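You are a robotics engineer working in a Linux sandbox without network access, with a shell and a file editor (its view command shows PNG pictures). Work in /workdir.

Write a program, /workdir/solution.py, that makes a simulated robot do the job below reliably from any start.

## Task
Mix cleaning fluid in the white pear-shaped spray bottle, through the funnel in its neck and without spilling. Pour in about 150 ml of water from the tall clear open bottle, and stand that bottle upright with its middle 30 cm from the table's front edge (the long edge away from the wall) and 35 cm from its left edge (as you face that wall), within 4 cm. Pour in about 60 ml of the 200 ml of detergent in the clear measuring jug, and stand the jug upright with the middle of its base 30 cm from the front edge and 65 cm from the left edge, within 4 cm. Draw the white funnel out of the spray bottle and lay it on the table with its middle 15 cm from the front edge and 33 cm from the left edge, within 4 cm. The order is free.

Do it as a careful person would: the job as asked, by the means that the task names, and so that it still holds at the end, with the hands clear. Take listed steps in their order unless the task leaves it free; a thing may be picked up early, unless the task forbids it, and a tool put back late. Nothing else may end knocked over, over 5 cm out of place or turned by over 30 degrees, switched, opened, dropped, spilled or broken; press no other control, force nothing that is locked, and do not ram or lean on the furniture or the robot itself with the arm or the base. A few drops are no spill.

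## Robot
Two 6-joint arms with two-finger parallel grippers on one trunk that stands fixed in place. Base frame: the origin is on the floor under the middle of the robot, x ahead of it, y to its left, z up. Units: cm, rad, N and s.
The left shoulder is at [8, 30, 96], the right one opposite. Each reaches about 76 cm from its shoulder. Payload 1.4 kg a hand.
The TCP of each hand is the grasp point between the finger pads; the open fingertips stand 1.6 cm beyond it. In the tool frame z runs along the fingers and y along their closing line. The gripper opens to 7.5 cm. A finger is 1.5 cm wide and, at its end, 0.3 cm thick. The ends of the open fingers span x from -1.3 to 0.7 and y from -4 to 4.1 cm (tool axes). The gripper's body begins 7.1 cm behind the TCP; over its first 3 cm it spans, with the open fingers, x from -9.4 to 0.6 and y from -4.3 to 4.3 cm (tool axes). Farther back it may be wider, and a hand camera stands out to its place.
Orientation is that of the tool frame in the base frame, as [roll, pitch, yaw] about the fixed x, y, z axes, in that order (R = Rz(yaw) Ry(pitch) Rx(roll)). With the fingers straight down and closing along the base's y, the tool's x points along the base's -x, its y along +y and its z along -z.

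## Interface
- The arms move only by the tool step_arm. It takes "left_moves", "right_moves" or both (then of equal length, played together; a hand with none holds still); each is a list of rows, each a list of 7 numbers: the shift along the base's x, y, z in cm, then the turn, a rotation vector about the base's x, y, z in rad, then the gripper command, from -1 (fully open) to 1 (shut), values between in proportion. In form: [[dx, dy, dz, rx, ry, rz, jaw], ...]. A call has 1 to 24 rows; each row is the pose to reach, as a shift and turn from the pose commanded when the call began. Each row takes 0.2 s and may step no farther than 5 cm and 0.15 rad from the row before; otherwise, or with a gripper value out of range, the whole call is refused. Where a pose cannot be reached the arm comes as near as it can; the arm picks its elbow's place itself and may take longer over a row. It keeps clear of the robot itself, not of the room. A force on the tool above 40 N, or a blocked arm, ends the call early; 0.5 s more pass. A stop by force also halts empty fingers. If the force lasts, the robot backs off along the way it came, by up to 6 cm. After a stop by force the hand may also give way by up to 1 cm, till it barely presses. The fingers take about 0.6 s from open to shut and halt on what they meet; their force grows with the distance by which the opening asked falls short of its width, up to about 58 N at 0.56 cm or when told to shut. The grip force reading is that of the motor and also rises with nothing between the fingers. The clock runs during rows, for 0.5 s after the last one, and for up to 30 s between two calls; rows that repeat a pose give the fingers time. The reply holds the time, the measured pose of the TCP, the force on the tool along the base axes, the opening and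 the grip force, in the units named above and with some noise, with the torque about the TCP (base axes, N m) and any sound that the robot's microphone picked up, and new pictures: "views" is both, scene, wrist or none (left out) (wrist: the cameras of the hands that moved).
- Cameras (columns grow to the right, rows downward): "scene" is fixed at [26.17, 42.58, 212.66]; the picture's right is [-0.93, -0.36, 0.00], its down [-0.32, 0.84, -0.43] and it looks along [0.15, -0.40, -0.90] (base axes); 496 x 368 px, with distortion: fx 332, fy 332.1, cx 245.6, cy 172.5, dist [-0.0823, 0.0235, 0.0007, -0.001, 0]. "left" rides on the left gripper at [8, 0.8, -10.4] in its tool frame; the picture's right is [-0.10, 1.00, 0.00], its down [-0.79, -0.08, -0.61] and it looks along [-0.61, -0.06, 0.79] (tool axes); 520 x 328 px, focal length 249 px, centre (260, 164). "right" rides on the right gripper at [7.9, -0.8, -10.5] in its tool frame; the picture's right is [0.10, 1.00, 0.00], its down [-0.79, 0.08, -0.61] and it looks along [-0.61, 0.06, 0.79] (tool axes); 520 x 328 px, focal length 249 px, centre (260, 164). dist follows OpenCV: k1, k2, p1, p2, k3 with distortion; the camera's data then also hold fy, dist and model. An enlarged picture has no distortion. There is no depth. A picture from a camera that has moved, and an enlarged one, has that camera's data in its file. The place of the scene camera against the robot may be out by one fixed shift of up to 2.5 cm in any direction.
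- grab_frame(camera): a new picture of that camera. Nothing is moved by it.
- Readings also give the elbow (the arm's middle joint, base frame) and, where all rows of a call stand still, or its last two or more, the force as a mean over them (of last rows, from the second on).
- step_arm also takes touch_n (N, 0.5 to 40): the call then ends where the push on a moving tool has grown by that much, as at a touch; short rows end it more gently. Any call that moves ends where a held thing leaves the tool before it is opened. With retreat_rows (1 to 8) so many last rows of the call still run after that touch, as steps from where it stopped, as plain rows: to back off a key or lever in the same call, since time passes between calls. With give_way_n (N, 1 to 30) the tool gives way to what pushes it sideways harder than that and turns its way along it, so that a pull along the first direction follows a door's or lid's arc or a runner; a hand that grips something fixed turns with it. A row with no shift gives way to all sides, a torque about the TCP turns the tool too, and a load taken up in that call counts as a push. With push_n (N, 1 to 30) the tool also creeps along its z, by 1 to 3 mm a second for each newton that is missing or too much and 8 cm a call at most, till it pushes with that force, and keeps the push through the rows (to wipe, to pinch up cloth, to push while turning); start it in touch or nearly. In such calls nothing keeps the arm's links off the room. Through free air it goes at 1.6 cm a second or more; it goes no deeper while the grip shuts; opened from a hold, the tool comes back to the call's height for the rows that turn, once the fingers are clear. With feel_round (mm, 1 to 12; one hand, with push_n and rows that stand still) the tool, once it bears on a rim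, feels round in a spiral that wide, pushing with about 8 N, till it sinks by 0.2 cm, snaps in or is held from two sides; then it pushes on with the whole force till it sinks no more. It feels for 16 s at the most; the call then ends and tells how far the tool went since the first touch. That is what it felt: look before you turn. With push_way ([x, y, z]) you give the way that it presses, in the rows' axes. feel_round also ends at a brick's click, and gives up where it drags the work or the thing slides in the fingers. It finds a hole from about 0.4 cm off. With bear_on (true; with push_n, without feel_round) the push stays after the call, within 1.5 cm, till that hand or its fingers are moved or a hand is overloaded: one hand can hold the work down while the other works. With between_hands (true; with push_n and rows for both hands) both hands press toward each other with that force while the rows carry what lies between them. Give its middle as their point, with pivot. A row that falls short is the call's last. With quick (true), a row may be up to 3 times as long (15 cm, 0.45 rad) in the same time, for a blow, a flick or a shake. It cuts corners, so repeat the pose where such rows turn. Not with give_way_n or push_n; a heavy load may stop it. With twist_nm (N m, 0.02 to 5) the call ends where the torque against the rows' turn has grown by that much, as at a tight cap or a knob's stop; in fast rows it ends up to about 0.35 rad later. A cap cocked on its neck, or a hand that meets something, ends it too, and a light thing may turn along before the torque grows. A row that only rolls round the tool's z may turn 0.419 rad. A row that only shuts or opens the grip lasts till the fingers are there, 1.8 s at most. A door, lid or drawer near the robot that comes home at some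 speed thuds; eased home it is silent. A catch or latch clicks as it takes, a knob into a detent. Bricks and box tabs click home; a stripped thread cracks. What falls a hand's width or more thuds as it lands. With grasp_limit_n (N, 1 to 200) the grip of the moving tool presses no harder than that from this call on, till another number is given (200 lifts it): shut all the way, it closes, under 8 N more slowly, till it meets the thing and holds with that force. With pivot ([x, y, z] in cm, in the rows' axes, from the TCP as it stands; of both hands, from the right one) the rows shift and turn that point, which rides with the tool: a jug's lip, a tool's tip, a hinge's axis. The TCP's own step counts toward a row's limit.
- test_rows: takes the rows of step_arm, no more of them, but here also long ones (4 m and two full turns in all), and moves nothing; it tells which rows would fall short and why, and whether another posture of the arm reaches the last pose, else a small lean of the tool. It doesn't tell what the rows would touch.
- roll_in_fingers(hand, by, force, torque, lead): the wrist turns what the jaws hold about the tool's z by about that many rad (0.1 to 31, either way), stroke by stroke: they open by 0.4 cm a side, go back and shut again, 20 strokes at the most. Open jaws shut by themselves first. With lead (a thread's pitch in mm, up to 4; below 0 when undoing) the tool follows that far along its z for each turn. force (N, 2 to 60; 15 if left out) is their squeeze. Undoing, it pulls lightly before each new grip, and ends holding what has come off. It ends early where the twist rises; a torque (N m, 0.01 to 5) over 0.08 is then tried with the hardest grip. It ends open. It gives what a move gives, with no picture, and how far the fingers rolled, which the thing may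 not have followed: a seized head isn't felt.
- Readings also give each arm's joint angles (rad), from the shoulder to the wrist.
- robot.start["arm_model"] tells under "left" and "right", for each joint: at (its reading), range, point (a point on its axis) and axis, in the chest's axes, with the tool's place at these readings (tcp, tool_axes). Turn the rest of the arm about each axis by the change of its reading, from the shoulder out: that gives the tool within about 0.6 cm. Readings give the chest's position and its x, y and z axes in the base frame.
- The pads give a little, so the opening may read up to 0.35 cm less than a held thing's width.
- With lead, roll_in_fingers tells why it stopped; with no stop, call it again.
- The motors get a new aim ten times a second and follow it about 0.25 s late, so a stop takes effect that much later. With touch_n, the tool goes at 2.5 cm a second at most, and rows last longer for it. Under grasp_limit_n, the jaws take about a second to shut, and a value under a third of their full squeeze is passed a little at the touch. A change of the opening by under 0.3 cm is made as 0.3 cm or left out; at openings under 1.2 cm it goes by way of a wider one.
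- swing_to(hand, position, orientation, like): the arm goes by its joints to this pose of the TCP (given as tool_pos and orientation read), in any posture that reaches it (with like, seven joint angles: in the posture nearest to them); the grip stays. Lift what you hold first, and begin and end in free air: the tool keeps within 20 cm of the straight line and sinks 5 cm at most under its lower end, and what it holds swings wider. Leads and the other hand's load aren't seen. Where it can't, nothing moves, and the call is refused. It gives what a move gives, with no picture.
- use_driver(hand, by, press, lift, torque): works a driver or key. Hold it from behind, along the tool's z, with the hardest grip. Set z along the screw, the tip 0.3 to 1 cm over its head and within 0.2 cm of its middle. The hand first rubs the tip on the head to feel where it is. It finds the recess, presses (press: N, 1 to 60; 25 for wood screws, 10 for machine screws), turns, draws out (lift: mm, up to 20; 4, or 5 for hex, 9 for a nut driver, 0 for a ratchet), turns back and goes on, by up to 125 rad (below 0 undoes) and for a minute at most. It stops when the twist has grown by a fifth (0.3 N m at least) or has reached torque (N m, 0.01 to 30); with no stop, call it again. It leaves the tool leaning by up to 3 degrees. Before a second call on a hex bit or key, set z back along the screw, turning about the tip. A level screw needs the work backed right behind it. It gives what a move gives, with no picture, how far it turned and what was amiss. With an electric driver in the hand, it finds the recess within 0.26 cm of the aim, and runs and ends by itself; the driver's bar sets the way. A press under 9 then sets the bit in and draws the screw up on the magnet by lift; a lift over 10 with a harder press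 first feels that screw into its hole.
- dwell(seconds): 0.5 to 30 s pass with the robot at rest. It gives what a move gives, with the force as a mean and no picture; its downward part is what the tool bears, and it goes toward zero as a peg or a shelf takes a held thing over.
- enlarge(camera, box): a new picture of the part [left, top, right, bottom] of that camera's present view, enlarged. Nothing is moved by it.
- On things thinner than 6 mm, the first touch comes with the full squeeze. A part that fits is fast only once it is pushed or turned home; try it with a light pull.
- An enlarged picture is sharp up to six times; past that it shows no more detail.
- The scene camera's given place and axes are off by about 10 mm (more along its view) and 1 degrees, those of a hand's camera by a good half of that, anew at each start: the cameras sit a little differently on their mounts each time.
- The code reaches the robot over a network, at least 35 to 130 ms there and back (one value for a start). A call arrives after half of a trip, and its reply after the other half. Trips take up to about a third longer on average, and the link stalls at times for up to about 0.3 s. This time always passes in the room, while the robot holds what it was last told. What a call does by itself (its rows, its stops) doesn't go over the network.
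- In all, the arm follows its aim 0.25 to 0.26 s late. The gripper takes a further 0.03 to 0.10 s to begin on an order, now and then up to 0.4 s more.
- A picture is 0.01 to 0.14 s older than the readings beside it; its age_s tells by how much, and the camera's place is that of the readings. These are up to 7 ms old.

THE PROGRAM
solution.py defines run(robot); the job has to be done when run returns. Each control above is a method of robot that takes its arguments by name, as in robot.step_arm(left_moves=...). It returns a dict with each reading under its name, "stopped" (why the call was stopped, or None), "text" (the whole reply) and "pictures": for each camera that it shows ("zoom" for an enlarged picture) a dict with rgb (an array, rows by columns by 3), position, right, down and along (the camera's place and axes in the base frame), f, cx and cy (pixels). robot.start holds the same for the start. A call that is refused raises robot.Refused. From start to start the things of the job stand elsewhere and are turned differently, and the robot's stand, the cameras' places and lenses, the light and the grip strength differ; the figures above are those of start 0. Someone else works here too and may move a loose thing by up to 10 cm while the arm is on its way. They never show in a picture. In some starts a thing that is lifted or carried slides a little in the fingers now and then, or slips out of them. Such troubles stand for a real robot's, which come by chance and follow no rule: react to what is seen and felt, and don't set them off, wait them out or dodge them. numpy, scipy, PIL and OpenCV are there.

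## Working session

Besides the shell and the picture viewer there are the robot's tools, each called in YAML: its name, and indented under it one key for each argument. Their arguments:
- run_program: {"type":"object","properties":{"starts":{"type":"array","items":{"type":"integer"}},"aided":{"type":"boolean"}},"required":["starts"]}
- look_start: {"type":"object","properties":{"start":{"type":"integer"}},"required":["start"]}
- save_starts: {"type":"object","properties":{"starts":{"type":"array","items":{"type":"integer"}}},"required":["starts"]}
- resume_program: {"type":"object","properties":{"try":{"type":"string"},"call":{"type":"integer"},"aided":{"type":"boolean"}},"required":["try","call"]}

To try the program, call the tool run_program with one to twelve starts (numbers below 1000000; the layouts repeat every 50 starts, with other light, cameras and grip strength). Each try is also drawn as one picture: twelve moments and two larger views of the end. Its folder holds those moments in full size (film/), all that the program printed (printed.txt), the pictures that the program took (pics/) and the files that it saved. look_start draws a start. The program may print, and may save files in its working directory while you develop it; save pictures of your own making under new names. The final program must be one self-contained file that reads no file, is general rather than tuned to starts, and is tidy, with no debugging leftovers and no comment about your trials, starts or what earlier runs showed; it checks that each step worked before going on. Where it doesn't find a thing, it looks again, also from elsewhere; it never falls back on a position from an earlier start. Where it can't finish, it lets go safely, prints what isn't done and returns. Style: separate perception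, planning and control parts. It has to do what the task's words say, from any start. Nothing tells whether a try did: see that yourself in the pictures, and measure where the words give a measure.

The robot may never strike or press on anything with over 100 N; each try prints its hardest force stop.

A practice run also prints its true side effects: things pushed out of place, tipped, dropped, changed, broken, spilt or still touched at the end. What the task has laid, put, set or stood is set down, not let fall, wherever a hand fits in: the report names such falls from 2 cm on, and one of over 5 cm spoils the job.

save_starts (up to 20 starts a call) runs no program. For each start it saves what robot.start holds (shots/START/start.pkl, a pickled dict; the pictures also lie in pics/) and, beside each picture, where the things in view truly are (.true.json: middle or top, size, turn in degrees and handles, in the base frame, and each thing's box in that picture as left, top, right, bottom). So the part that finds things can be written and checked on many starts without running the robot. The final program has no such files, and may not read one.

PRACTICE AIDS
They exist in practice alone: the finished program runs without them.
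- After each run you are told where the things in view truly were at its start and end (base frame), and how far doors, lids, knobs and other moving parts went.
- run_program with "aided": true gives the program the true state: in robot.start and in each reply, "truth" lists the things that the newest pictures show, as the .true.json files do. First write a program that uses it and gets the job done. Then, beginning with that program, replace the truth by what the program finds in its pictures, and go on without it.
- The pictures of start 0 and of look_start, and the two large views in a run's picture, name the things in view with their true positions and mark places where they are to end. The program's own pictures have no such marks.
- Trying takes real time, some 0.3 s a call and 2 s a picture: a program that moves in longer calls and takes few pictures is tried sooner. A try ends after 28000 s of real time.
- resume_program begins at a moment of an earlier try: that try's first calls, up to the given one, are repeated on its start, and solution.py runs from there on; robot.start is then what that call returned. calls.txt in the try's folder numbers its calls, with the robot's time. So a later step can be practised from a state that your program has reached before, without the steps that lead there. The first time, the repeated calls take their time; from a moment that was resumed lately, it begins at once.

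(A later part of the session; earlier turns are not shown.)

```bash
cd /workdir/dev; cat src/30_vision.py src/32_gauge.py src/55_dose.py; cat t_roll.py; cat t_scale2.py x_scale.py x_jugonly.py
```

```text
# ----------------------------------------------------------------------------------------------
# Perception: fitting outlines to pictures
# ----------------------------------------------------------------------------------------------


class Picture:
    """An undistorted picture, its pinhole camera and its edges."""

    def __init__(self, rgb, focal, centre):
        self.rgb = np.asarray(rgb, np.float32)
        self.focal = focal
        self.centre = np.asarray(centre, float)
        self.hidden = np.zeros(self.rgb.shape[:2], np.uint8)
        smooth = cv2.GaussianBlur(self.rgb, (0, 0), 0.9)
        dx, dy = (cv2.Sobel(smooth, cv2.CV_32F, a, 1 - a, scale=1 / 8) for a in (1, 0))
        self.tensor = np.stack([(dx * dx).sum(2), (dx * dy).sum(2), (dy * dy).sum(2)], -1)
        self.grain = float(np.median(self.tensor[::3, ::3, 0] + self.tensor[::3, ::3, 2])) + 0.05
        self._fields = {}

    def project(self, points):
        """Pixels of points given in the camera's frame."""
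        return self.centre + self.focal * points[..., :2] / np.maximum(points[..., 2:], 0.1)

    def shows(self, pixels):
        rows, columns = self.hidden.shape
        x, y = np.rint(pixels[..., 0]).astype(int), np.rint(pixels[..., 1]).astype(int)
        inside = (x > 2) & (x < columns - 3) & (y > 2) & (y < rows - 3)
        return inside & (self.hidden[y * inside, x * inside] == 0)

    def hide(self, corners, margin):
        """Leaves out of all fits what lies behind a convex body, given in the camera's frame."""
        hull = cv2.convexHull(np.rint(np.clip(self.project(corners), -9000, 9000)).astype(np.int32))
        cv2.fillConvexPoly(self.hidden, hull, 1)
        cv2.polylines(self.hidden, [hull], True, 1, 2 * margin)

    def hide_balls(self, balls):
        """Leaves out of all fits what lies behind balls, given in the camera's frame."""
        balls = balls[balls[:, 2] > 1.5 * balls[:, 3]]
        for pixel, radius in zip(self.project(balls[:, :3]), self.focal * balls[:, 3] / balls[:, 2]):
            cv2.circle(self.hidden, (int(pixel[0]), int(pixel[1])), int(radius), 1, -1)

    def field(self, blur):
        """Edge directions as vectors of twice the angle, of length near 1 on any clear edge."""
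        if blur not in self._fields:
            xx, xy, yy = np.moveaxis(cv2.GaussianBlur(self.tensor, (0, 0), 0.6), -1, 0)
            field = np.stack([xx - yy, 2 * xy], -1) / (xx + yy + 5 * self.grain)[..., None]
            self._fields[blur] = cv2.GaussianBlur(field, (0, 0), blur) if blur else field
        return self._fields[blur]


def sample(image, pixels):
    """The image's values at pixels of shape (n, m, 2)."""
    pixels = pixels.astype(np.float32)
    return cv2.remap(image, pixels[..., 0], pixels[..., 1], cv2.INTER_LINEAR, borderMode=cv2.BORDER_REPLICATE)


def trace(picture, poses, points, tangents):
    """Pixels and normals of edge points, for poses of the thing in the camera's frame."""
    pixels = picture.project(apply(poses, points))
    along = unit(picture.project(apply(poses, points + 0.05 * tangents)) - pixels)
    return pixels, along[..., ::-1] * [1, -1]


def agreement(picture, outline, poses, blur=0):
    """For each of some nearby poses in the camera's frame, the share (to 1) of the outline that lies on edges."""
    points, tangents = outline(inverse(poses[::len(poses) // 50 + 1])[:, :3, 3].mean(0))
    if blur:
        points, tangents = points[::2], tangents[::2]
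    scores = []
    for part in np.array_split(poses, len(poses) // 1500 + 1):
        pixels, normals = trace(picture, part, points, tangents)
        field = sample(picture.field(blur), pixels)
        x, y = normals[..., 0], normals[..., 1]
        match = np.maximum(field[..., 0] * (x * x - y * y) + field[..., 1] * 2 * x * y, -0.3)
        shown = picture.shows(pixels)
        scores.append((match * shown).mean(1) / (0.9 * shown.mean(1) + 0.1))
    return np.concatenate(scores)


def nearest_edges(picture, pixels, normals, reach):
    """How far along each normal the likeliest edge lies, and how much it is to be trusted."""
    steps = np.arange(-reach - 1, reach + 1.25, 0.5)
    probes = pixels[:, None] + steps[:, None] * normals[:, None]
    aside = (normals[:, ::-1] * [1.5, -1.5])[:, None]
    xx, xy, yy = np.moveaxis(sum(sample(picture.tensor, probes + k * aside) for k in (-1, 0, 1)) / 3, -1, 0)
    x, y = normals[:, :1], normals[:, 1:]
    across = np.maximum(xx * x * x + 2 * xy * x * y + yy * y * y, 0)
    trust = np.maximum(2 * across - xx - yy, 0) / (xx + yy + 5 * picture.grain)
    strength = ndimage.gaussian_filter1d(np.sqrt(across), 0.8, axis=1)
    before, at, after = strength[:, :-2], strength[:, 1:-1], strength[:, 2:]
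    steps, trust = steps[1:-1], trust[:, 1:-1] * ((at >= before) & (at > after))
    best = np.arange(len(pixels)), (trust * at ** 0.25 * np.exp(-(steps / reach) ** 2)).argmax(1)
    fraction = (after - before)[best] / np.maximum((2 * at - before - after)[best], 1e-6) / 4
    return steps[best[1]] + np.clip(fraction, -0.25, 0.25), trust[best] ** 2 * picture.shows(pixels)


def refine(picture, outline, pose_of, start, spread, reaches=(8, 5, 3, 2, 2)):
    """Pulls an outline onto the edges of a picture.

    pose_of maps unknowns to the outline's pose in the camera's frame; they are expected within
    their spread of zero. Returns the unknowns and the agreement reached.
    """
    values, spread = np.array(start, float), np.asarray(spread, float)
    for reach in reaches:
        pose = pose_of(values)
        points, tangents = outline(inverse(pose)[:3, 3])
        pixels, normals = trace(picture, pose, points, tangents)
        offsets, trust = nearest_edges(picture, pixels, normals, reach)
        varied = picture.project(apply(pose_of(values + 0.01 * np.diag(spread)), points))
        slopes = dot(varied - pixels, normals) / 0.01
        step = np.zeros(len(values))
        for _ in range(4):
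            weights = trust / (1 + ((step @ slopes - offsets) / (0.4 * reach)) ** 2) / (1.5 + 0.3 * reach) ** 2
            weighted = slopes * weights
            step = np.linalg.solve(weighted @ slopes.T + np.eye(len(values)), weighted @ offsets - values / spread)
        values += step * spread
    return values, agreement(picture, outline, pose_of(values)[None])[0]


def agreement_near(picture, outline, view, centre):
    """The agreement of an outline at this pose in the camera's frame, give or take a little."""
    return refine(picture, outline, lambda step: view @ nudge(step, centre), np.zeros(6),
                  [0.12] * 3 + [0.4 * DEG] * 3, (4, 3, 2))[1]


def share_shown(picture, outline, view):
    """How much of an outline, at this pose in the camera's frame, is neither hidden nor out of the picture."""
    return picture.shows(picture.project(apply(view, outline(inverse(view)[:3, 3])[0]))).mean()


def best_apart(scores, places, count, distance):
    """Indices of the best scores whose places lie at least this far from each other."""
    scores, chosen = scores.copy(), []
    while len(chosen) < count and np.isfinite(scores.max()):
        chosen.append(scores.argmax())
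        scores[np.linalg.norm(places - places[chosen[-1]], axis=1) < distance] = -np.inf
    return chosen


def fit(picture, outline, pose_of, spread, count=8000):
    """Like refine, but first searches all over the spread for where to start, more closely where that is promising."""
    rng = np.random.default_rng(0)
    draws = np.r_[np.zeros((1, len(spread))), rng.normal(0, 1.2, (count, len(spread)))]
    promise = agreement(picture, outline, pose_of(draws * spread), 6) - 0.0004 * dot(draws, draws)
    draws = np.r_[draws, rng.normal(np.repeat(draws[np.argsort(-promise)[:40]], 100, 0), 0.3)]
    poses = pose_of(draws * spread)
    scores = agreement(picture, outline, poses, 2.5) - 0.001 * dot(draws, draws)
    middle = outline(inverse(poses[0])[:3, 3])[0].mean(0)
    fits = [refine(picture, outline, pose_of, draws[index] * spread, spread, (10, 7, 5, 3, 2, 2))
            for index in best_apart(scores, apply(poses, middle), 6, 0.6)]
    return max(fits, key=lambda each: each[1] - 0.004 * np.sum((each[0] / spread) ** 2))


def find_on_table(picture, camera, thing, spots):
    """The best place for the thing, at rest on one of these (x, y) spots, and how well it fits."""
    view, eye = inverse(camera), camera[:3, 3]
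    blocks = np.unique((spots - spots.min(0)) // 16, axis=0, return_inverse=True)[1].ravel()
    groups = [shift(*spots[blocks == block].T, TABLE_HEIGHT) @ rest
              for block in range(blocks.max() + 1) for rest in thing.rests]
    scores = np.concatenate([agreement(picture, thing.body, view @ group, 1.5) for group in groups])
    places = np.concatenate(groups)

    def settle(place, outline, reaches):
        middle = apply(place, thing.middle)
        values, quality = refine(picture, outline, lambda step: view @ nudge(step, middle) @ place,
                                 np.zeros(6), [3, 3, 0.25, 0.6 * DEG, 0.6 * DEG, 20 * DEG], reaches)
        ray = middle + values[:3] - eye
        return nudge(np.r_[values[:3] - ray * values[2] / ray[2], 0, 0, values[5]], middle) @ place, quality

    fits = []
    for index in best_apart(scores, places[:, :3, 3], 8, 1.2):
        place, quality = settle(places[index], thing.body, (6, 4, 2))
        if not thing.round:
            turned = place @ turn(z=np.arange(0, 360, 3) * DEG)
            marks = [agreement(picture, thing.outline, view @ each[None], 1)[0] for each in turned]
            place, quality = settle(turned[np.argmax(marks)], thing.outline, (4, 3, 2))
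        quality *= min(1.0, 2 * share_shown(picture, thing.outline, view @ place))
        fits.append((place, quality))
        if quality > 0.75:
            break
    return max(fits, key=lambda each: each[1])
def without_print(picture, width):
    """The picture's shades (as logarithms) without strokes and glints of up to this many pixels across."""
    brush = cv2.getStructuringElement(cv2.MORPH_ELLIPSE, (int(width) | 1,) * 2)
    shades = np.log(cv2.GaussianBlur(picture.rgb.mean(2), (0, 0), 0.8) + 5)
    return cv2.morphologyEx(cv2.morphologyEx(shades, cv2.MORPH_CLOSE, brush), cv2.MORPH_OPEN, brush)


def read_gauge(picture, vessel, view, up, expected, doubt):
    """How much the vessel holds, and how clearly (to 1) that shows: the picture darkens at the liquid's upper edge.

    view is the vessel's pose in the camera's frame; up is given in the vessel's frame.
    """
    step, eye = 0.025, inverse(view)[:3, 3]
    low, high = (vessel.filled(max(expected + 3 * side * doubt, 20), up)[-1] for side in (-1, 1))
    offsets = span((high - low) @ up / 2 + 0.5, step)
    middle = vessel.waterlines((low + high) @ up / 2, up)[0].mean(0)
    shades = without_print(picture, 0.4 * picture.focal / np.linalg.norm(eye - middle))
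    readings = []
    for lean in make_pose(rotvec=span(5 * DEG, 1 * DEG)[:, None] * unit(eye - middle)):
        normal = apply(lean, up)
        levels = middle @ normal + offsets
        lines = vessel.waterlines(levels, normal)
        pixels = picture.project(apply(view, lines))
        facing = dot(np.cross(np.gradient(lines, axis=1), normal), unit(eye - lines))
        widths = np.maximum(facing * np.sign(levels - eye @ normal)[:, None], 0)
        shown = widths * picture.shows(pixels)
        strip = sample(shades, pixels)
        sharp, broad = (ndimage.gaussian_filter1d(strip, blur, axis=0, order=1) * blur for blur in (3, 12))
        rise = (np.tanh(sharp / 0.03) + np.tanh(broad / 0.04)) / 2
        clearness = (rise * shown).sum(1) / (0.7 * shown.sum(1) + 0.3 * widths.sum(1) + 1e-6)
        volumes = np.interp(levels, levels[::8], [vessel.volume_under(level, normal) for level in levels[::8]])
        merits = clearness - 0.02 * ((volumes - expected) / doubt) ** 2
        readings.append(np.c_[merits, volumes, clearness])
    merits, volumes, clearness = np.concatenate(readings).T
    best = merits.argmax()
    weights = np.exp((merits - merits[best]) / 0.03) * (np.abs(volumes - volumes[best]) < 8)
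    return float(np.average(volumes, weights=weights)), float(clearness[best])
class Dose:
    """How much is to be poured from a vessel, and how far to tip it for the next part of that.

    A small dose is poured in dips: so briefly that only a share of what stands over the lip runs out.
    """

    def __init__(self, vessel, name, amount):
        self.vessel, self.name, self.amount = vessel, name, amount
        self.in_dips = amount < 100
        self.share = 0.36 if self.in_dips else 1.0
        self.volume = vessel.usual_fill     # what the vessel holds now
        self.fill = None                    # what it was first seen to hold
        self.lag = 0.0                      # how much farther it has to be tipped than its shape says
        self.flowed = False
        self.last_pour = None               # the tilt of a pour that is not yet measured, and the volume before it

    @property
    def poured(self):
        return 0.0 if self.fill is None else self.fill - self.volume

    @property
    def kept(self):
        """What is to stay in the vessel."""
        return self.volume + self.poured - self.amount

    @property
    def done(self):
        return self.poured > 0.94 * self.amount

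    @property
    def brink(self):
        """The tilt at which it begins to run."""
        return self._tilt_for(self.volume, 0) + self.lag

    @property
    def next_tilt(self):
        missing = self.amount - self.poured
        part = missing * (0.4 if not self.flowed else 0.65 if missing > 0.25 * self.amount else 0.8)
        return self._tilt_for(self.volume, np.clip(part, 0.08 * self.amount, 18 if self.in_dips else 70)) + self.lag

    def _tilt_for(self, volume, part):
        """The tilt at which, by the vessel's shape, a pour takes this part from this volume."""
        return self.vessel.tilt_keeping(volume - part / self.share)

    def left_at(self, tilt):
        """What is reckoned to be left after a pour at this tilt."""
        return self.volume - self.share * max(self.volume - self.vessel.capacity(max(tilt - self.lag, 0)), 0)

    def begin(self):
        """Forgets what was learnt with another grip or stance."""
        self.lag, self.flowed, self.last_pour = -1 * DEG, False, None

    def note_pour(self, tilt):
        self.last_pour, self.volume = (tilt, self.volume), self.left_at(tilt)

    def note_level(self, volume):
        """Takes a measured volume, and learns from it how the last pour went."""
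        if self.last_pour:
            tilt, before = self.last_pour
            lag, ran = tilt - self._tilt_for(before, max(before - volume, 0)), before - volume > 0.05 * self.amount
            if abs(lag) > 7 * DEG or volume > before + 0.25 * self.amount:
                raise Trouble(f"the level in the {self.vessel.name} does not go with how far it was tipped")
            self.lag, self.flowed = lag if ran else max(lag, self.lag), self.flowed or ran
        self.volume, self.last_pour = volume, None
        if self.fill is None:
            self.fill = volume
from t_jug import *
import re
def cases():
    out=[]
    for d in sorted(sum([glob.glob('/workdir/runs/%s_start*'%r) for r in '032 033 037 038 039 040 042 043'.split()],[])):
        L=None
        for line in open(d+'/debug.txt'):
            m=re.search(r'watch J #(\d+)',line)
            if m:
                L=L or pickle.load(open(d+'/fits.pkl','rb')); e=L[int(m[1])]
                if tilt_of(e['place'])>30*DEG:
                    r=[float(x) for x in re.search(r'in tool \[.*?\] \[(.*?)\]',line)[1].split()]
                    out.append(dict(e,name=d.split('/')[-1].replace('start','')+'#'+m[1],intool=r))
            if 'GAUGE J' in line: break
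        # the camera's up direction comes from the gauged picture
        mine=[e for e in out if e['name'].startswith(d.split('/')[-1].replace('start','')+'#')]
        if mine and 'gauge' in mine[-1]:
            v,up=mine[-1]['gauge'][:2]
            for e in mine:
                if '043' in d or e is mine[-1]: e['camup']=v[:3,:3]@up
    return [e for e in out if 'camup' in e]
if not os.path.exists('/tmp/roll.pkl'): pickle.dump(cases(),open('/tmp/roll.pkl','wb'))
CASES=pickle.load(open('/tmp/roll.pkl','rb'))
def vol(p,e,v): return read_gauge(p,JUG,v,v[:3,:3].T@e['camup'],205,40)
def rimangle(v): eye=inverse(v)[:3,3]; return np.arctan2(eye[2]-14.42,np.hypot(*eye[:2]))/DEG
V={'V0':JUG.side_view,'V1':joined(solid(JUG_BORE,JUG_HANDLE),ring(*JUG_BORE[0]),jug_rim(5.82,14.42))}
def land(e):
    p=pic(e); view=e['pose']; f=lambda s:view@nudge(s,JUG.middle); o_=e['name']
    for k,m in V.items():
        R=[]
        for a in range(-12,13,3):
            o=np.r_[0,0,0,a*DEG,0,0]
            x,q=fit(p,m,lambda s:f(s+o),np.array([.3,1.2,.4,1*DEG,1.5*DEG,3*DEG]),1500); v=f(x+o); R.append('%+.0f:%.2f/%.0f'%(rimangle(v),q,vol(p,e,v)[0]))
        o_+='\n  '+k+' '+' '.join(R)
    return o_
if __name__=='__main__':
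    from multiprocessing import Pool
    print(len(CASES),'rim angles',sorted(round(rimangle(e['pose'])) for e in CASES))
    print(*Pool(2).map(land,[e for e in CASES if e['name'] in ('043_181#7','043_181#11','042_169#40','032_35#50','042_181#37')]),sep='\n')
import cv2,glob,sys,numpy as np
from scipy import ndimage
def level(f):
    im=cv2.imread(f)[::-1,::-1].astype('f'); red=(im[...,2]>1.6*im[...,1])&(im[...,2]>30)
    lab,n=ndimage.label(red); M=[]
    for i in range(1,n+1):
        y,x=np.nonzero(lab==i)
        if len(x)<40: continue
        w=np.linalg.eigvalsh(np.cov(x,y))**.5
        if w[1]>3.5*w[0] and w[0]<2.5: M.append((y.mean(),x.mean(),w[1],x.min()))
    M.sort(reverse=True)
    if len(M)<2 or M[0][2]>M[1][2] or M[0][3]<1: return np.nan
    a,b=np.array(M[0][:2]),np.array(M[1][:2]); t=np.linspace(0,1,251)
    g=np.mean([ndimage.map_coordinates(im[...,1],(a+t[:,None]*(b-a)+[.17*k,k]).T,order=1) for k in range(-5,6)],0)
    d=ndimage.gaussian_filter1d(g,3,order=1); d[t<.085]=0; d[t>.8]=0
    return 125+125*t[d.argmax()]
for d in sorted(glob.glob('/workdir/runs/%s_start*'%sys.argv[1])):
    F=sorted(glob.glob(d+'/scale_*')); a,b=level(F[0]),level(F[-1])
    print(d.split('_')[-1],'scale %.0f %.0f poured %.0f'%(a,b,a-b),'| program',[l.split()[2] for l in open(d+'/printed.txt') if 'ml of det' in l])

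def _scale(hands, arm, tag):
    place = hands.world.places[JUG]; side = np.sign(apply(inverse(place), arm.eye[:3, 3])[1])
    p = arm.camera.close_up(arm.opening, place_balls(inverse(arm.eye) @ place, np.array([[0, 5.2 * side, 3.0, 1.2]])))
    _last["ns"] = _last.get("ns", 0) + 1
    cv2.imwrite("scale_%d_%s.png" % (_last["ns"], tag), p.rgb.astype("u1")[..., ::-1])
@_hook(Hands, "_home_in")
def _(old, self, arm, thing, pose, within):
    old(self, arm, thing, pose, within)
    if thing is JUG and within < 0.5 and pose[2, 3] < 10: _scale(self, arm, "before")
@_hook(Hands, "set_down")
def _(old, self, arm, place):
    t = arm.held; old(self, arm, place)
    if t is JUG and arm.grip.way[-1][2, 3] < 10: arm.wait(1.0); _scale(self, arm, "after")

@_hook(Job, "due")
def _(old, self): return [t for t in old(self) if t is JUG]
@_hook(Job, "check_place")
def _(old, self, thing): return thing is JUG and old(self, thing)
```

```bash
cd /workdir/dev; cat src/10_geometry.py src/25_things.py src/80_job.py; cat build.sh; ls
```

```text
"""Mix cleaning fluid in a spray bottle: pour water and detergent through the funnel, then clear it away.

Parts: geometry, models, perception, planning, control, and the job itself.
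Lengths are in cm, volumes in ml, forces in N, angles in rad; a pose is a 4 x 4 matrix.
"""
from collections import namedtuple
from contextlib import suppress
from itertools import product

import cv2
import numpy as np
from scipy import ndimage
from scipy.sparse.csgraph import dijkstra
from scipy.spatial.distance import cdist
from scipy.spatial.transform import Rotation, Slerp


class Trouble(Exception):
    """A step did not work."""


class Moved(Trouble):
    """A thing is no longer where a step was planned for."""


class Stopped(Trouble):
    """An arm did not get where it was sent."""


# ----------------------------------------------------------------------------------------------
# Geometry
# ----------------------------------------------------------------------------------------------

DEG = np.pi / 180
UP = np.array([0.0, 0.0, 1.0])


def unit(v):
    return v / (np.linalg.norm(v, axis=-1, keepdims=True) + 1e-12)


def wrap(angle):
    return (angle + np.pi) % (2 * np.pi) - np.pi


def heading(angle):
    """The level unit vector(s) at this angle from the x axis."""
    angle = np.asarray(angle, float)
    return np.stack([np.cos(angle), np.sin(angle), np.zeros_like(angle)], -1)


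def bearing(v):
    return np.arctan2(v[..., 1], v[..., 0])


def dot(a, b):
    return (a * b).sum(-1)


def make_pose(position=(0, 0, 0), rotvec=(0, 0, 0)):
    """One pose, or a stack of them."""
    position, rotvec = np.broadcast_arrays(position, rotvec)
    pose = np.tile(np.eye(4), position.shape[:-1] + (1, 1))
    turns = Rotation.from_rotvec(np.array(rotvec, float).reshape(-1, 3)).as_matrix()
    pose[..., :3, :3], pose[..., :3, 3] = turns.reshape(position.shape + (3,)), position
    return pose


def shift(x=0.0, y=0.0, z=0.0):
    return make_pose(np.stack(np.broadcast_arrays(x, y, z), -1))


def turn(x=0.0, y=0.0, z=0.0):
    return make_pose(rotvec=np.stack(np.broadcast_arrays(x, y, z), -1))


def inverse(pose):
    return np.linalg.inv(pose)


def apply(pose, points):
    """Points (n, 3) or one point, moved by one pose or by each of a stack of poses."""
    points = np.asarray(points, float)
    if points.ndim == 1:
        return pose[..., :3, :3] @ points + pose[..., :3, 3]
    return points @ np.swapaxes(pose[..., :3, :3], -1, -2) + pose[..., None, :3, 3]


def nudge(step, centre):
    """The motion that turns by step[3:6] about the centre and shifts by step[0:3]."""
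    return make_pose(centre + step[..., :3], step[..., 3:6]) @ make_pose(-centre)


def difference(pose, origin):
    """Shift and rotation vector from one pose to another, in the axes both are given in."""
    rotvec = Rotation.from_matrix(pose[:3, :3] @ origin[:3, :3].T).as_rotvec()
    return np.r_[pose[:3, 3] - origin[:3, 3], rotvec]


def moved(pose, origin):
    return float(np.linalg.norm(pose[:3, 3] - origin[:3, 3]))


def tilt_of(pose):
    return np.arccos(np.clip(pose[2, 2], -1, 1))


def close_to(pose, other, distance, angle):
    return moved(pose, other) < distance and np.linalg.norm(difference(pose, other)[3:]) < angle


def between(start, end, step=2.0, angle=0.08):
    """Evenly spaced poses on the straight way from start (left out) to end."""
    change = difference(end, start)
    count = int(np.ceil(max(np.linalg.norm(change[:3]) / step, np.linalg.norm(change[3:]) / angle, 1)))
    parts = np.linspace(0, 1, count + 1)[1:, None]
    return nudge(parts * change, start[:3, 3]) @ start


def resample(points, spacing):
    """A polyline with its points evenly spaced."""
    points = np.asarray(points, float)
    length = np.r_[0, np.cumsum(np.linalg.norm(np.diff(points, axis=0), axis=1))]
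    at = np.linspace(0, length[-1], max(2, int(round(length[-1] / spacing)) + 1))
    return np.stack([np.interp(at, length, column) for column in points.T], -1)


def lattice(*axes):
    return np.stack(np.meshgrid(*axes, indexing="ij"), -1).reshape(-1, len(axes))


def span(half, step):
    count = int(round(half / step))
    return np.arange(-count, count + 1) * step
def jug_rim(radius, height):
    """The jug's rim with its spout, which points along x."""
    angle = np.linspace(-np.pi, np.pi, 361)
    return curve((radius + spout_bulge(angle))[:, None] * heading(angle) + height * UP)


def spout_bulge(angle):
    """How far the jug's rim stands out at this angle from its spout."""
    return np.interp(np.abs(angle) / DEG, [0, 4, 8, 14, 20, 28, 36], [1.22, 1.14, 0.96, 0.61, 0.29, 0.07, 0])


def funnel_rim(height):
    """The funnel's rim with its tab, which points along x."""
    tab = np.r_[[[4.75, -1, 0]], [5.72, 0, 0] + 0.96 * heading(np.linspace(-1.8, 1.8, 20)), [[4.75, 1, 0]]]
    return joined(curve(4.87 * heading(np.linspace(0.25, 2 * np.pi - 0.25, 80)) + height * UP),
                  curve(tab + height * UP, 0.2))


def funnel_band(height):
    """The two edges of the band under the funnel's rim."""
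    return near_side(joined(ring(4.85, height), ring(4.62, height - 1.07)))


def column(*levels):
    """Balls (x, y, z, radius) on the axis, from (height, radius) pairs."""
    return np.array([(0, 0, height, radius) for height, radius in levels], float)


def wreath(distance, height, radius, count):
    centres = distance * heading(np.arange(count) * 2 * np.pi / count) + height * UP
    return np.c_[centres, np.full(count, radius)]


def place_balls(pose, balls):
    centres = apply(pose, balls[:, :3])
    return np.concatenate([centres, np.broadcast_to(balls[:, 3:], centres[..., :1].shape)], -1)


class Thing:
    """What is known of a thing beforehand: its outline, its weight, and balls that fill it, for keeping clear."""

    def __init__(self, name, height, weight, balls, outline, body=None, side_view=None, rests=(np.eye(4),)):
        self.name = name
        self.middle = height / 2 * UP
        self.weight = weight
        self.usual_load = np.r_[self.middle, weight]
        self.balls = balls
        self.outline = outline
        self.round = body is None
        self.body = body or outline             # the part of the outline that is the same all round
        self.side_view = side_view or outline   # the edges that show best from near by, against the wall
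        self.rests = rests                      # the poses in which it may be found on the table

    def load(self, volume=0.0, tilt=0.0):
        """Its centre of gravity and its weight."""
        return self.usual_load


class Vessel(Thing):
    """A thing that is poured from, over a lip on its +x side."""

    CELL = 0.25

    def __init__(self, *traits, bore, usual_fill, **views):
        super().__init__(*traits, **views)
        self.usual_fill = usual_fill
        self.usual_load = np.r_[self.middle, self.weight + LIQUID_WEIGHT * usual_fill]
        self.bore = np.array(bore, float)       # (inner radius, height) from the floor up to the lip
        self.lip = np.insert(self.bore[-1], 1, 0)
        heights = np.arange(self.bore[0, 1] + self.CELL / 2, self.lip[2], self.CELL)
        cells = lattice(span(6, self.CELL), span(6, self.CELL), heights)
        shares = np.clip((self.radius_at(cells[:, 2]) - np.hypot(cells[:, 0], cells[:, 1])) / self.CELL + 0.5, 0, 1)
        self.cells, self.volumes = cells[shares > 0], shares[shares > 0] * self.CELL ** 3

    def radius_at(self, heights):
        return np.interp(heights, self.bore[:, 1], self.bore[:, 0])

    def waterlines(self, levels, up):
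        """For each level, measured along up: the loop in which that surface meets the wall and the floor."""
        around, levels = heading(np.arange(0, 360, 4) * DEG), np.reshape(levels, (-1, 1))
        radii = self.bore[0, 0]
        for _ in range(3):
            heights = np.maximum((levels - radii * (around @ up)) / up[2], self.bore[0, 1])
            radii = self.radius_at(heights)
        points = radii[..., None] * around + heights[..., None] * UP
        slope = up * [1, 1, 0]
        return points - (points @ up - levels)[..., None] * slope / max(slope @ slope, 0.01)

    def volume_under(self, level, up):
        """What the vessel holds up to this level; up is given in its own frame."""
        return float(self.volumes @ np.clip((level - self.cells @ up) / self.CELL + 0.5, 0, 1))

    def capacity(self, tilt):
        """What stays in at this tilt toward the lip."""
        up = turn(y=tilt)[2, :3]
        return self.volume_under(self.lip @ up, up)

    def tilt_keeping(self, volume):
        """The tilt toward the lip at which just this much stays in."""
        tilts = np.arange(100, 10, -2) * DEG
        return float(np.interp(volume, [self.capacity(tilt) for tilt in tilts], tilts))

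    def filled(self, volume, up):
        """The cells that this much liquid fills, from the lowest to the highest."""
        order = np.argsort(self.cells @ up)
        return self.cells[order[:np.searchsorted(np.cumsum(self.volumes[order]), volume) + 1]]

    def load(self, volume=0.0, tilt=0.0):
        liquid = LIQUID_WEIGHT * volume
        centre = self.filled(volume, turn(y=tilt)[2, :3]).mean(0)
        return np.r_[(self.weight * self.middle + liquid * centre) / (self.weight + liquid), self.weight + liquid]


LIQUID_WEIGHT = 0.0099  # N / ml
TABLE_HEIGHT = 92.0
LIFT = 3.5              # things are carried this high over the table
TABLE_DEPTH, TABLE_WIDTH, TABLE_THICKNESS = 81.3, 119.4, 1.6

FUNNEL_SEAT = 12.6      # height of the funnel's tip in the spray bottle
FUNNEL_HEIGHT = 9.7
FUNNEL_MIDDLE = (0.95, 0, FUNNEL_HEIGHT / 2)
FUNNEL_CONE = [(1.0, 3.95), (4.58, 8.5), (4.7, 9.55)]
FUNNEL_BALLS = np.r_[column((0.6, 0.7), (2, 0.8), (3.4, 1.1), (5.5, 2.0)), wreath(2.3, 7.3, 1.4, 8),
                     wreath(3.9, 8.8, 1.1, 16), [[5.8, 0, 9.3, 0.9]]]
FUNNEL_LYING = shift(-4.4, 0, 0.45) @ turn(y=65 * DEG)
FUNNEL_UPTURNED = shift(z=FUNNEL_HEIGHT) @ turn(x=np.pi)
FUNNEL_WALL = [(0, 0), (0.5, 0), (0.76, 3.2)] + FUNNEL_CONE
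FUNNEL = Thing("funnel", FUNNEL_HEIGHT, 0.2, FUNNEL_BALLS, solid(FUNNEL_WALL, funnel_rim(FUNNEL_HEIGHT)),
               body=solid(FUNNEL_WALL, ring(4.87, FUNNEL_HEIGHT)),
               side_view=solid(FUNNEL_WALL, funnel_band(FUNNEL_HEIGHT)),
               rests=[*turn(z=np.arange(0, 360, 15) * DEG) @ FUNNEL_LYING, FUNNEL_UPTURNED])

PEAR = [(0, 0), (4.22, 0), (4.89, 0.5), (5.25, 1.2), (5.4, 2.2), (5.32, 3.5), (4.68, 6), (3.57, 9), (2.35, 12),
        (1.76, 13.5), (1.33, 14.2), (1.33, 16.5)]
BARE_SPRAYER = Thing("spray bottle", 16.5, 0.5, column((3, 5.6), (7, 4.3), (10, 3.2), (12.8, 2.2), (15.3, 1.7)),
                     solid(PEAR, ring(1.3, 16.5)))
SPRAYER_WALL = PEAR + [(radius, height + FUNNEL_SEAT) for radius, height in FUNNEL_CONE]
SPRAYER_TOP = FUNNEL_SEAT + FUNNEL_HEIGHT
SPRAYER = Thing("spray bottle with the funnel", SPRAYER_TOP, 0.7,
                np.r_[BARE_SPRAYER.balls, place_balls(shift(z=FUNNEL_SEAT), FUNNEL_BALLS)],
                solid(SPRAYER_WALL, funnel_rim(SPRAYER_TOP)), body=solid(SPRAYER_WALL, ring(4.87, SPRAYER_TOP)),
                side_view=solid(SPRAYER_WALL, funnel_band(SPRAYER_TOP)))

BOTTLE_NECK = 21.3
BOTTLE = Vessel("water bottle", 22.9, 0.6,
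                np.r_[column(*((height, 3.05) for height in np.linspace(3, 18.4, 8))),
                      wreath(1.9, 1, 1.2, 6), wreath(1.3, 22.1, 1.0, 6)],
                joined(revolved([(0, 0), (2.42, 0), (2.75, 0.17), (2.87, 0.55), (2.87, 19.0), (2.17, 20.3),
                                 (2.12, 22.9), (0, 22.9)]), ring(2.11, 22.85)),
                bore=[(2.75, 1.5), (2.75, 19.0), (2.0, 20.3), (2.0, 22.9)], usual_fill=270)

JUG_WALL = [(0, 0), (4.75, 0), (5.05, 0.35), (5.95, 14.2)]
JUG_BORE = [(4.78, 0.45), (5.76, 14.4)]
JUG_HANDLE = bent_bar([(-6.2, 13.22), (-7.8, 13.33), (-8.5, 13.2), (-9.1, 12.8), (-9.5, 12.2), (-9.63, 11.5),
                       (-9.3, 3.4)], 1.05, 2.25)
JUG = Vessel("measuring jug", 14.5, 1.75,
             np.r_[wreath(3.6, 1.6, 1.9, 10), wreath(3.4, 5, 2.3, 8), wreath(3.6, 9, 2.3, 8),
                   wreath(4.5, 13, 1.7, 14), [[6.2, 0, 13.7, 1.0], [-7.3, 0, 13.2, 1.2]],
                   [(-9.4, 0, height, 1.2) for height in np.linspace(3.8, 12.5, 6)]],
             solid(JUG_WALL, jug_rim(5.97, 14.47), JUG_HANDLE), body=solid(JUG_WALL, ring(5.97, 14.47)),
             side_view=solid(JUG_BORE, ring(*JUG_BORE[0]), jug_rim(5.82, 14.42), JUG_HANDLE),
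             bore=JUG_BORE, usual_fill=200)


def table_outline(eye):
    """The table's silhouette. Its frame lies at the front left corner of the top; x points to the wall."""
    corners = np.array([(0, 0, 0), (0, -TABLE_WIDTH, 0), (TABLE_DEPTH, -TABLE_WIDTH, 0), (TABLE_DEPTH, 0, 0)])
    edges = []
    for start, end in zip(corners, np.roll(corners, -1, 0)):
        along = unit(end - start)
        drop = TABLE_THICKNESS * UP * (np.cross(along, UP) @ (eye - start) > 0)
        edges.append(curve([start + 5 * along - drop, end - 5 * along - drop], 1.0))
    return joined(*edges)(eye)


def standing(places):
    """The pose(s) of a thing upright on the table, from (x, y, yaw)."""
    x, y, yaw = np.moveaxis(np.asarray(places, float), -1, 0)
    return shift(x, y, TABLE_HEIGHT) @ turn(z=yaw)
# ----------------------------------------------------------------------------------------------
# The job
# ----------------------------------------------------------------------------------------------

GOALS = {BOTTLE: (30, 35), JUG: (30, 65), FUNNEL: (15, 33)}     # from the table's front and left edges
NEAR_ENOUGH = 3.2
TRIES = 9


class Job:
    """The steps in their order, each tried again from what is seen until it has worked."""

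    def __init__(self, robot):
        self.hands = Hands(Link(robot))
        self.world = self.hands.world
        self.doses = {BOTTLE: Dose(BOTTLE, "water", 150), JUG: Dose(JUG, "detergent", 60)}
        self.origins = {}       # where each thing was last taken from
        self.placed = set()     # the things that were seen at their goals

    def goal(self, thing):
        front, left = GOALS[thing]
        return apply(self.world.table, (front, -left, 0))

    def undone(self):
        return ([f"pouring the {dose.name}" for dose in self.doses.values() if not dose.done]
                + [f"putting the {thing.name} in its place" for thing in GOALS if thing not in self.placed])

    def due(self):
        """The things that there is something to do with now."""
        vessels = [vessel for vessel, dose in self.doses.items() if not dose.done or vessel not in self.placed]
        poured = all(dose.done for dose in self.doses.values())
        return vessels + [FUNNEL] * (poured and FUNNEL not in self.placed)

    def carry_out(self):
        self.hands.get_ready()
        for thing in self.world.survey([SPRAYER, JUG, BOTTLE]):
            self.hands.locate(thing)
        failures = dict.fromkeys(GOALS, 0)
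        while self.due():
            thing = min(self.due(), key=lambda each: failures[each] // 2)
            if failures[thing] >= TRIES or any(arm.held for arm in self.hands.arms):
                raise Trouble(f"the {thing.name} could not be dealt with")
            try:
                self.serve(thing)
            except Trouble as trouble:
                print(f"Trying again, as {trouble}.")
                failures[thing] += 1
                self.free_hands()
            if not self.due():
                self.free_hands()
                for each in GOALS:
                    self.check_place(each)

    def serve(self, thing):
        """Does what is left to do with one thing."""
        to_pour = thing in self.doses and not self.doses[thing].done
        if not to_pour and thing in self.world.places and self.check_place(thing):
            return
        self.placed.discard(thing)
        arm = self.fetch_funnel() if thing is FUNNEL else self.fetch_vessel(thing)
        if to_pour:
            despite_moves(lambda: Pour(self.hands, arm, self.doses[thing]).run())
        despite_moves(lambda: self.hands.put(arm, self.goal(thing)))
        self.hands.park(arm)
        if not self.check_place(thing):
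            raise Trouble(f"the {thing.name} is off its place")

    def check_place(self, thing):
        self.placed.discard(thing)
        self.hands.locate(thing)
        middle = apply(self.world.places[thing], FUNNEL_MIDDLE if thing is FUNNEL else thing.middle)
        if np.linalg.norm((middle - self.goal(thing))[:2]) < NEAR_ENOUGH:
            self.placed.add(thing)
        return thing in self.placed

    def fetch_vessel(self, vessel):
        """Lifts the vessel with a grip fit for pouring, after turning it where that is needed; returns the arm."""
        hands, dose = self.hands, self.doses[vessel]
        for _ in range(4):
            hands.locate(vessel)
            choice = plan_vessel(self.world, vessel, None if dose.done else dose.kept, self.goal(vessel))
            self.origins[vessel] = hands.take(vessel, choice)[:3, 3]
            hands.lift(choice.arm, dose.volume)
            if choice.target is None:
                return choice.arm
            hands.leave(choice.arm, choice.target)
        raise Trouble(f"the {vessel.name} does not come round")

    def fetch_funnel(self):
        """Draws the funnel out of the spray bottle, or lifts it from the table; returns the arm."""
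        hands, world = self.hands, self.world
        if SPRAYER not in world.places and world.refresh(SPRAYER, world.places[BARE_SPRAYER]):
            del world.places[BARE_SPRAYER]
        if SPRAYER in world.places:
            hands.locate(SPRAYER)
            choice = cheapest(draw_choices(world, self.goal(FUNNEL)), "draw the funnel")
            hands.draw_out(choice.arm, hands.take(FUNNEL, choice, SPRAYER), choice.target)
        else:
            hands.locate(FUNNEL)
            choice = cheapest(pick_up_choices(world, self.goal(FUNNEL)), "pick the funnel up")
            self.origins[FUNNEL] = apply(hands.take(FUNNEL, choice), FUNNEL_MIDDLE)
            hands.lift(choice.arm)
        return choice.arm

    def free_hands(self):
        """Empties the hands and parks the arms."""
        for arm in sorted(self.hands.arms, key=lambda each: each.held is not None):
            for step in (self.put_away, self.hands.back_off, self.hands.park):
                with suppress(Trouble):
                    step(arm)

    def put_away(self, arm):
        """Puts down what a hand holds: where it came from, at its goal or wherever there is room.

        An arm that is stopped on the way is not sent on; it puts the thing on the nearest part of the table.
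        """
        if arm.held:
            spares = apply(self.world.table, lattice([12, 22], np.arange(-15, -90, -15), [0]))
            spots = [self.origins.get(arm.held, self.goal(arm.held)), self.goal(arm.held), *spares]
            for limit, spot in product((TOO_RISKY, np.inf), spots):
                try:
                    return self.hands.put(arm, spot, limit)
                except Trouble as trouble:
                    if isinstance(trouble, Stopped) or not arm.held:
                        break
        if arm.held:
            front, left, _ = apply(inverse(self.world.table), arm.held_place[:3, 3])
            self.hands.put(arm, apply(self.world.table, (max(front, 9), min(left, -9), 0)), np.inf)


def despite_moves(step):
    """Does a step, and does it anew when a thing is found to have moved."""
    for _ in range(3):
        with suppress(Moved):
            return step()
    return step()


def run(robot):
    job = Job(robot)
    try:
        job.carry_out()
    except Trouble as trouble:
        print(f"Giving up, as {trouble}.")
        job.free_hands()
    for dose in job.doses.values():
        print(f"Poured about {dose.poured:.0f} ml of {dose.name}.")
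    print("Not done: " + ", ".join(job.undone()) + "." if job.undone() else "All done.")
cd /workdir; python - "$@" <<'P'
import glob,sys
s='\n\n'.join(open(f).read() for f in sorted(glob.glob('dev/src/*.py')))
if sys.argv[1:]: s+=open('dev/debug.py').read()+''.join(open(f).read() for f in sys.argv[2:])
open('solution.py','w').write(s); compile(s,'solution.py','exec'); print(s.count('\n'),'lines')
P
__pycache__
build.sh
close.pkl
core.py
debug.py
e1.py
e2.py
e3.py
e4.py
e5.py
e6.py
e7.py
ed.py
fingerfit.py
flow.py
g1.py
g2.py
g3.py
jugfit.py
last.sh
lib.py
lst.py
m.png
m2.png
mJ.png
mS.png
mW.png
mont.py
par.json
rect.py
s.py
sh.py
shapefit.py
show.py
sol_015.py
src
src_014
t_bias.py
t_close.py
t_crease.py
t_dose.py
t_half.py
t_hold.py
t_jug.py
t_jug2.py
t_jug3.py
t_jug4.py
t_jug5.py
t_jug6.py
t_plan.py
t_prof.py
t_prof2.py
t_prof3.py
t_prof4.py
t_prof5.py
t_q.py
t_roll.py
t_roll2.py
t_scale.py
t_scale2.py
t_scene.py
t_settle.py
t_watch.py
tile.py
v.sh
w.py
x_block.py
x_block2.py
x_data.py
x_dip.py
x_first.py
x_flow.py
x_funnel.py
x_jug.py
x_jugonly.py
x_lean.py
x_move.py
x_press.py
x_scale.py
x_turn.py
```

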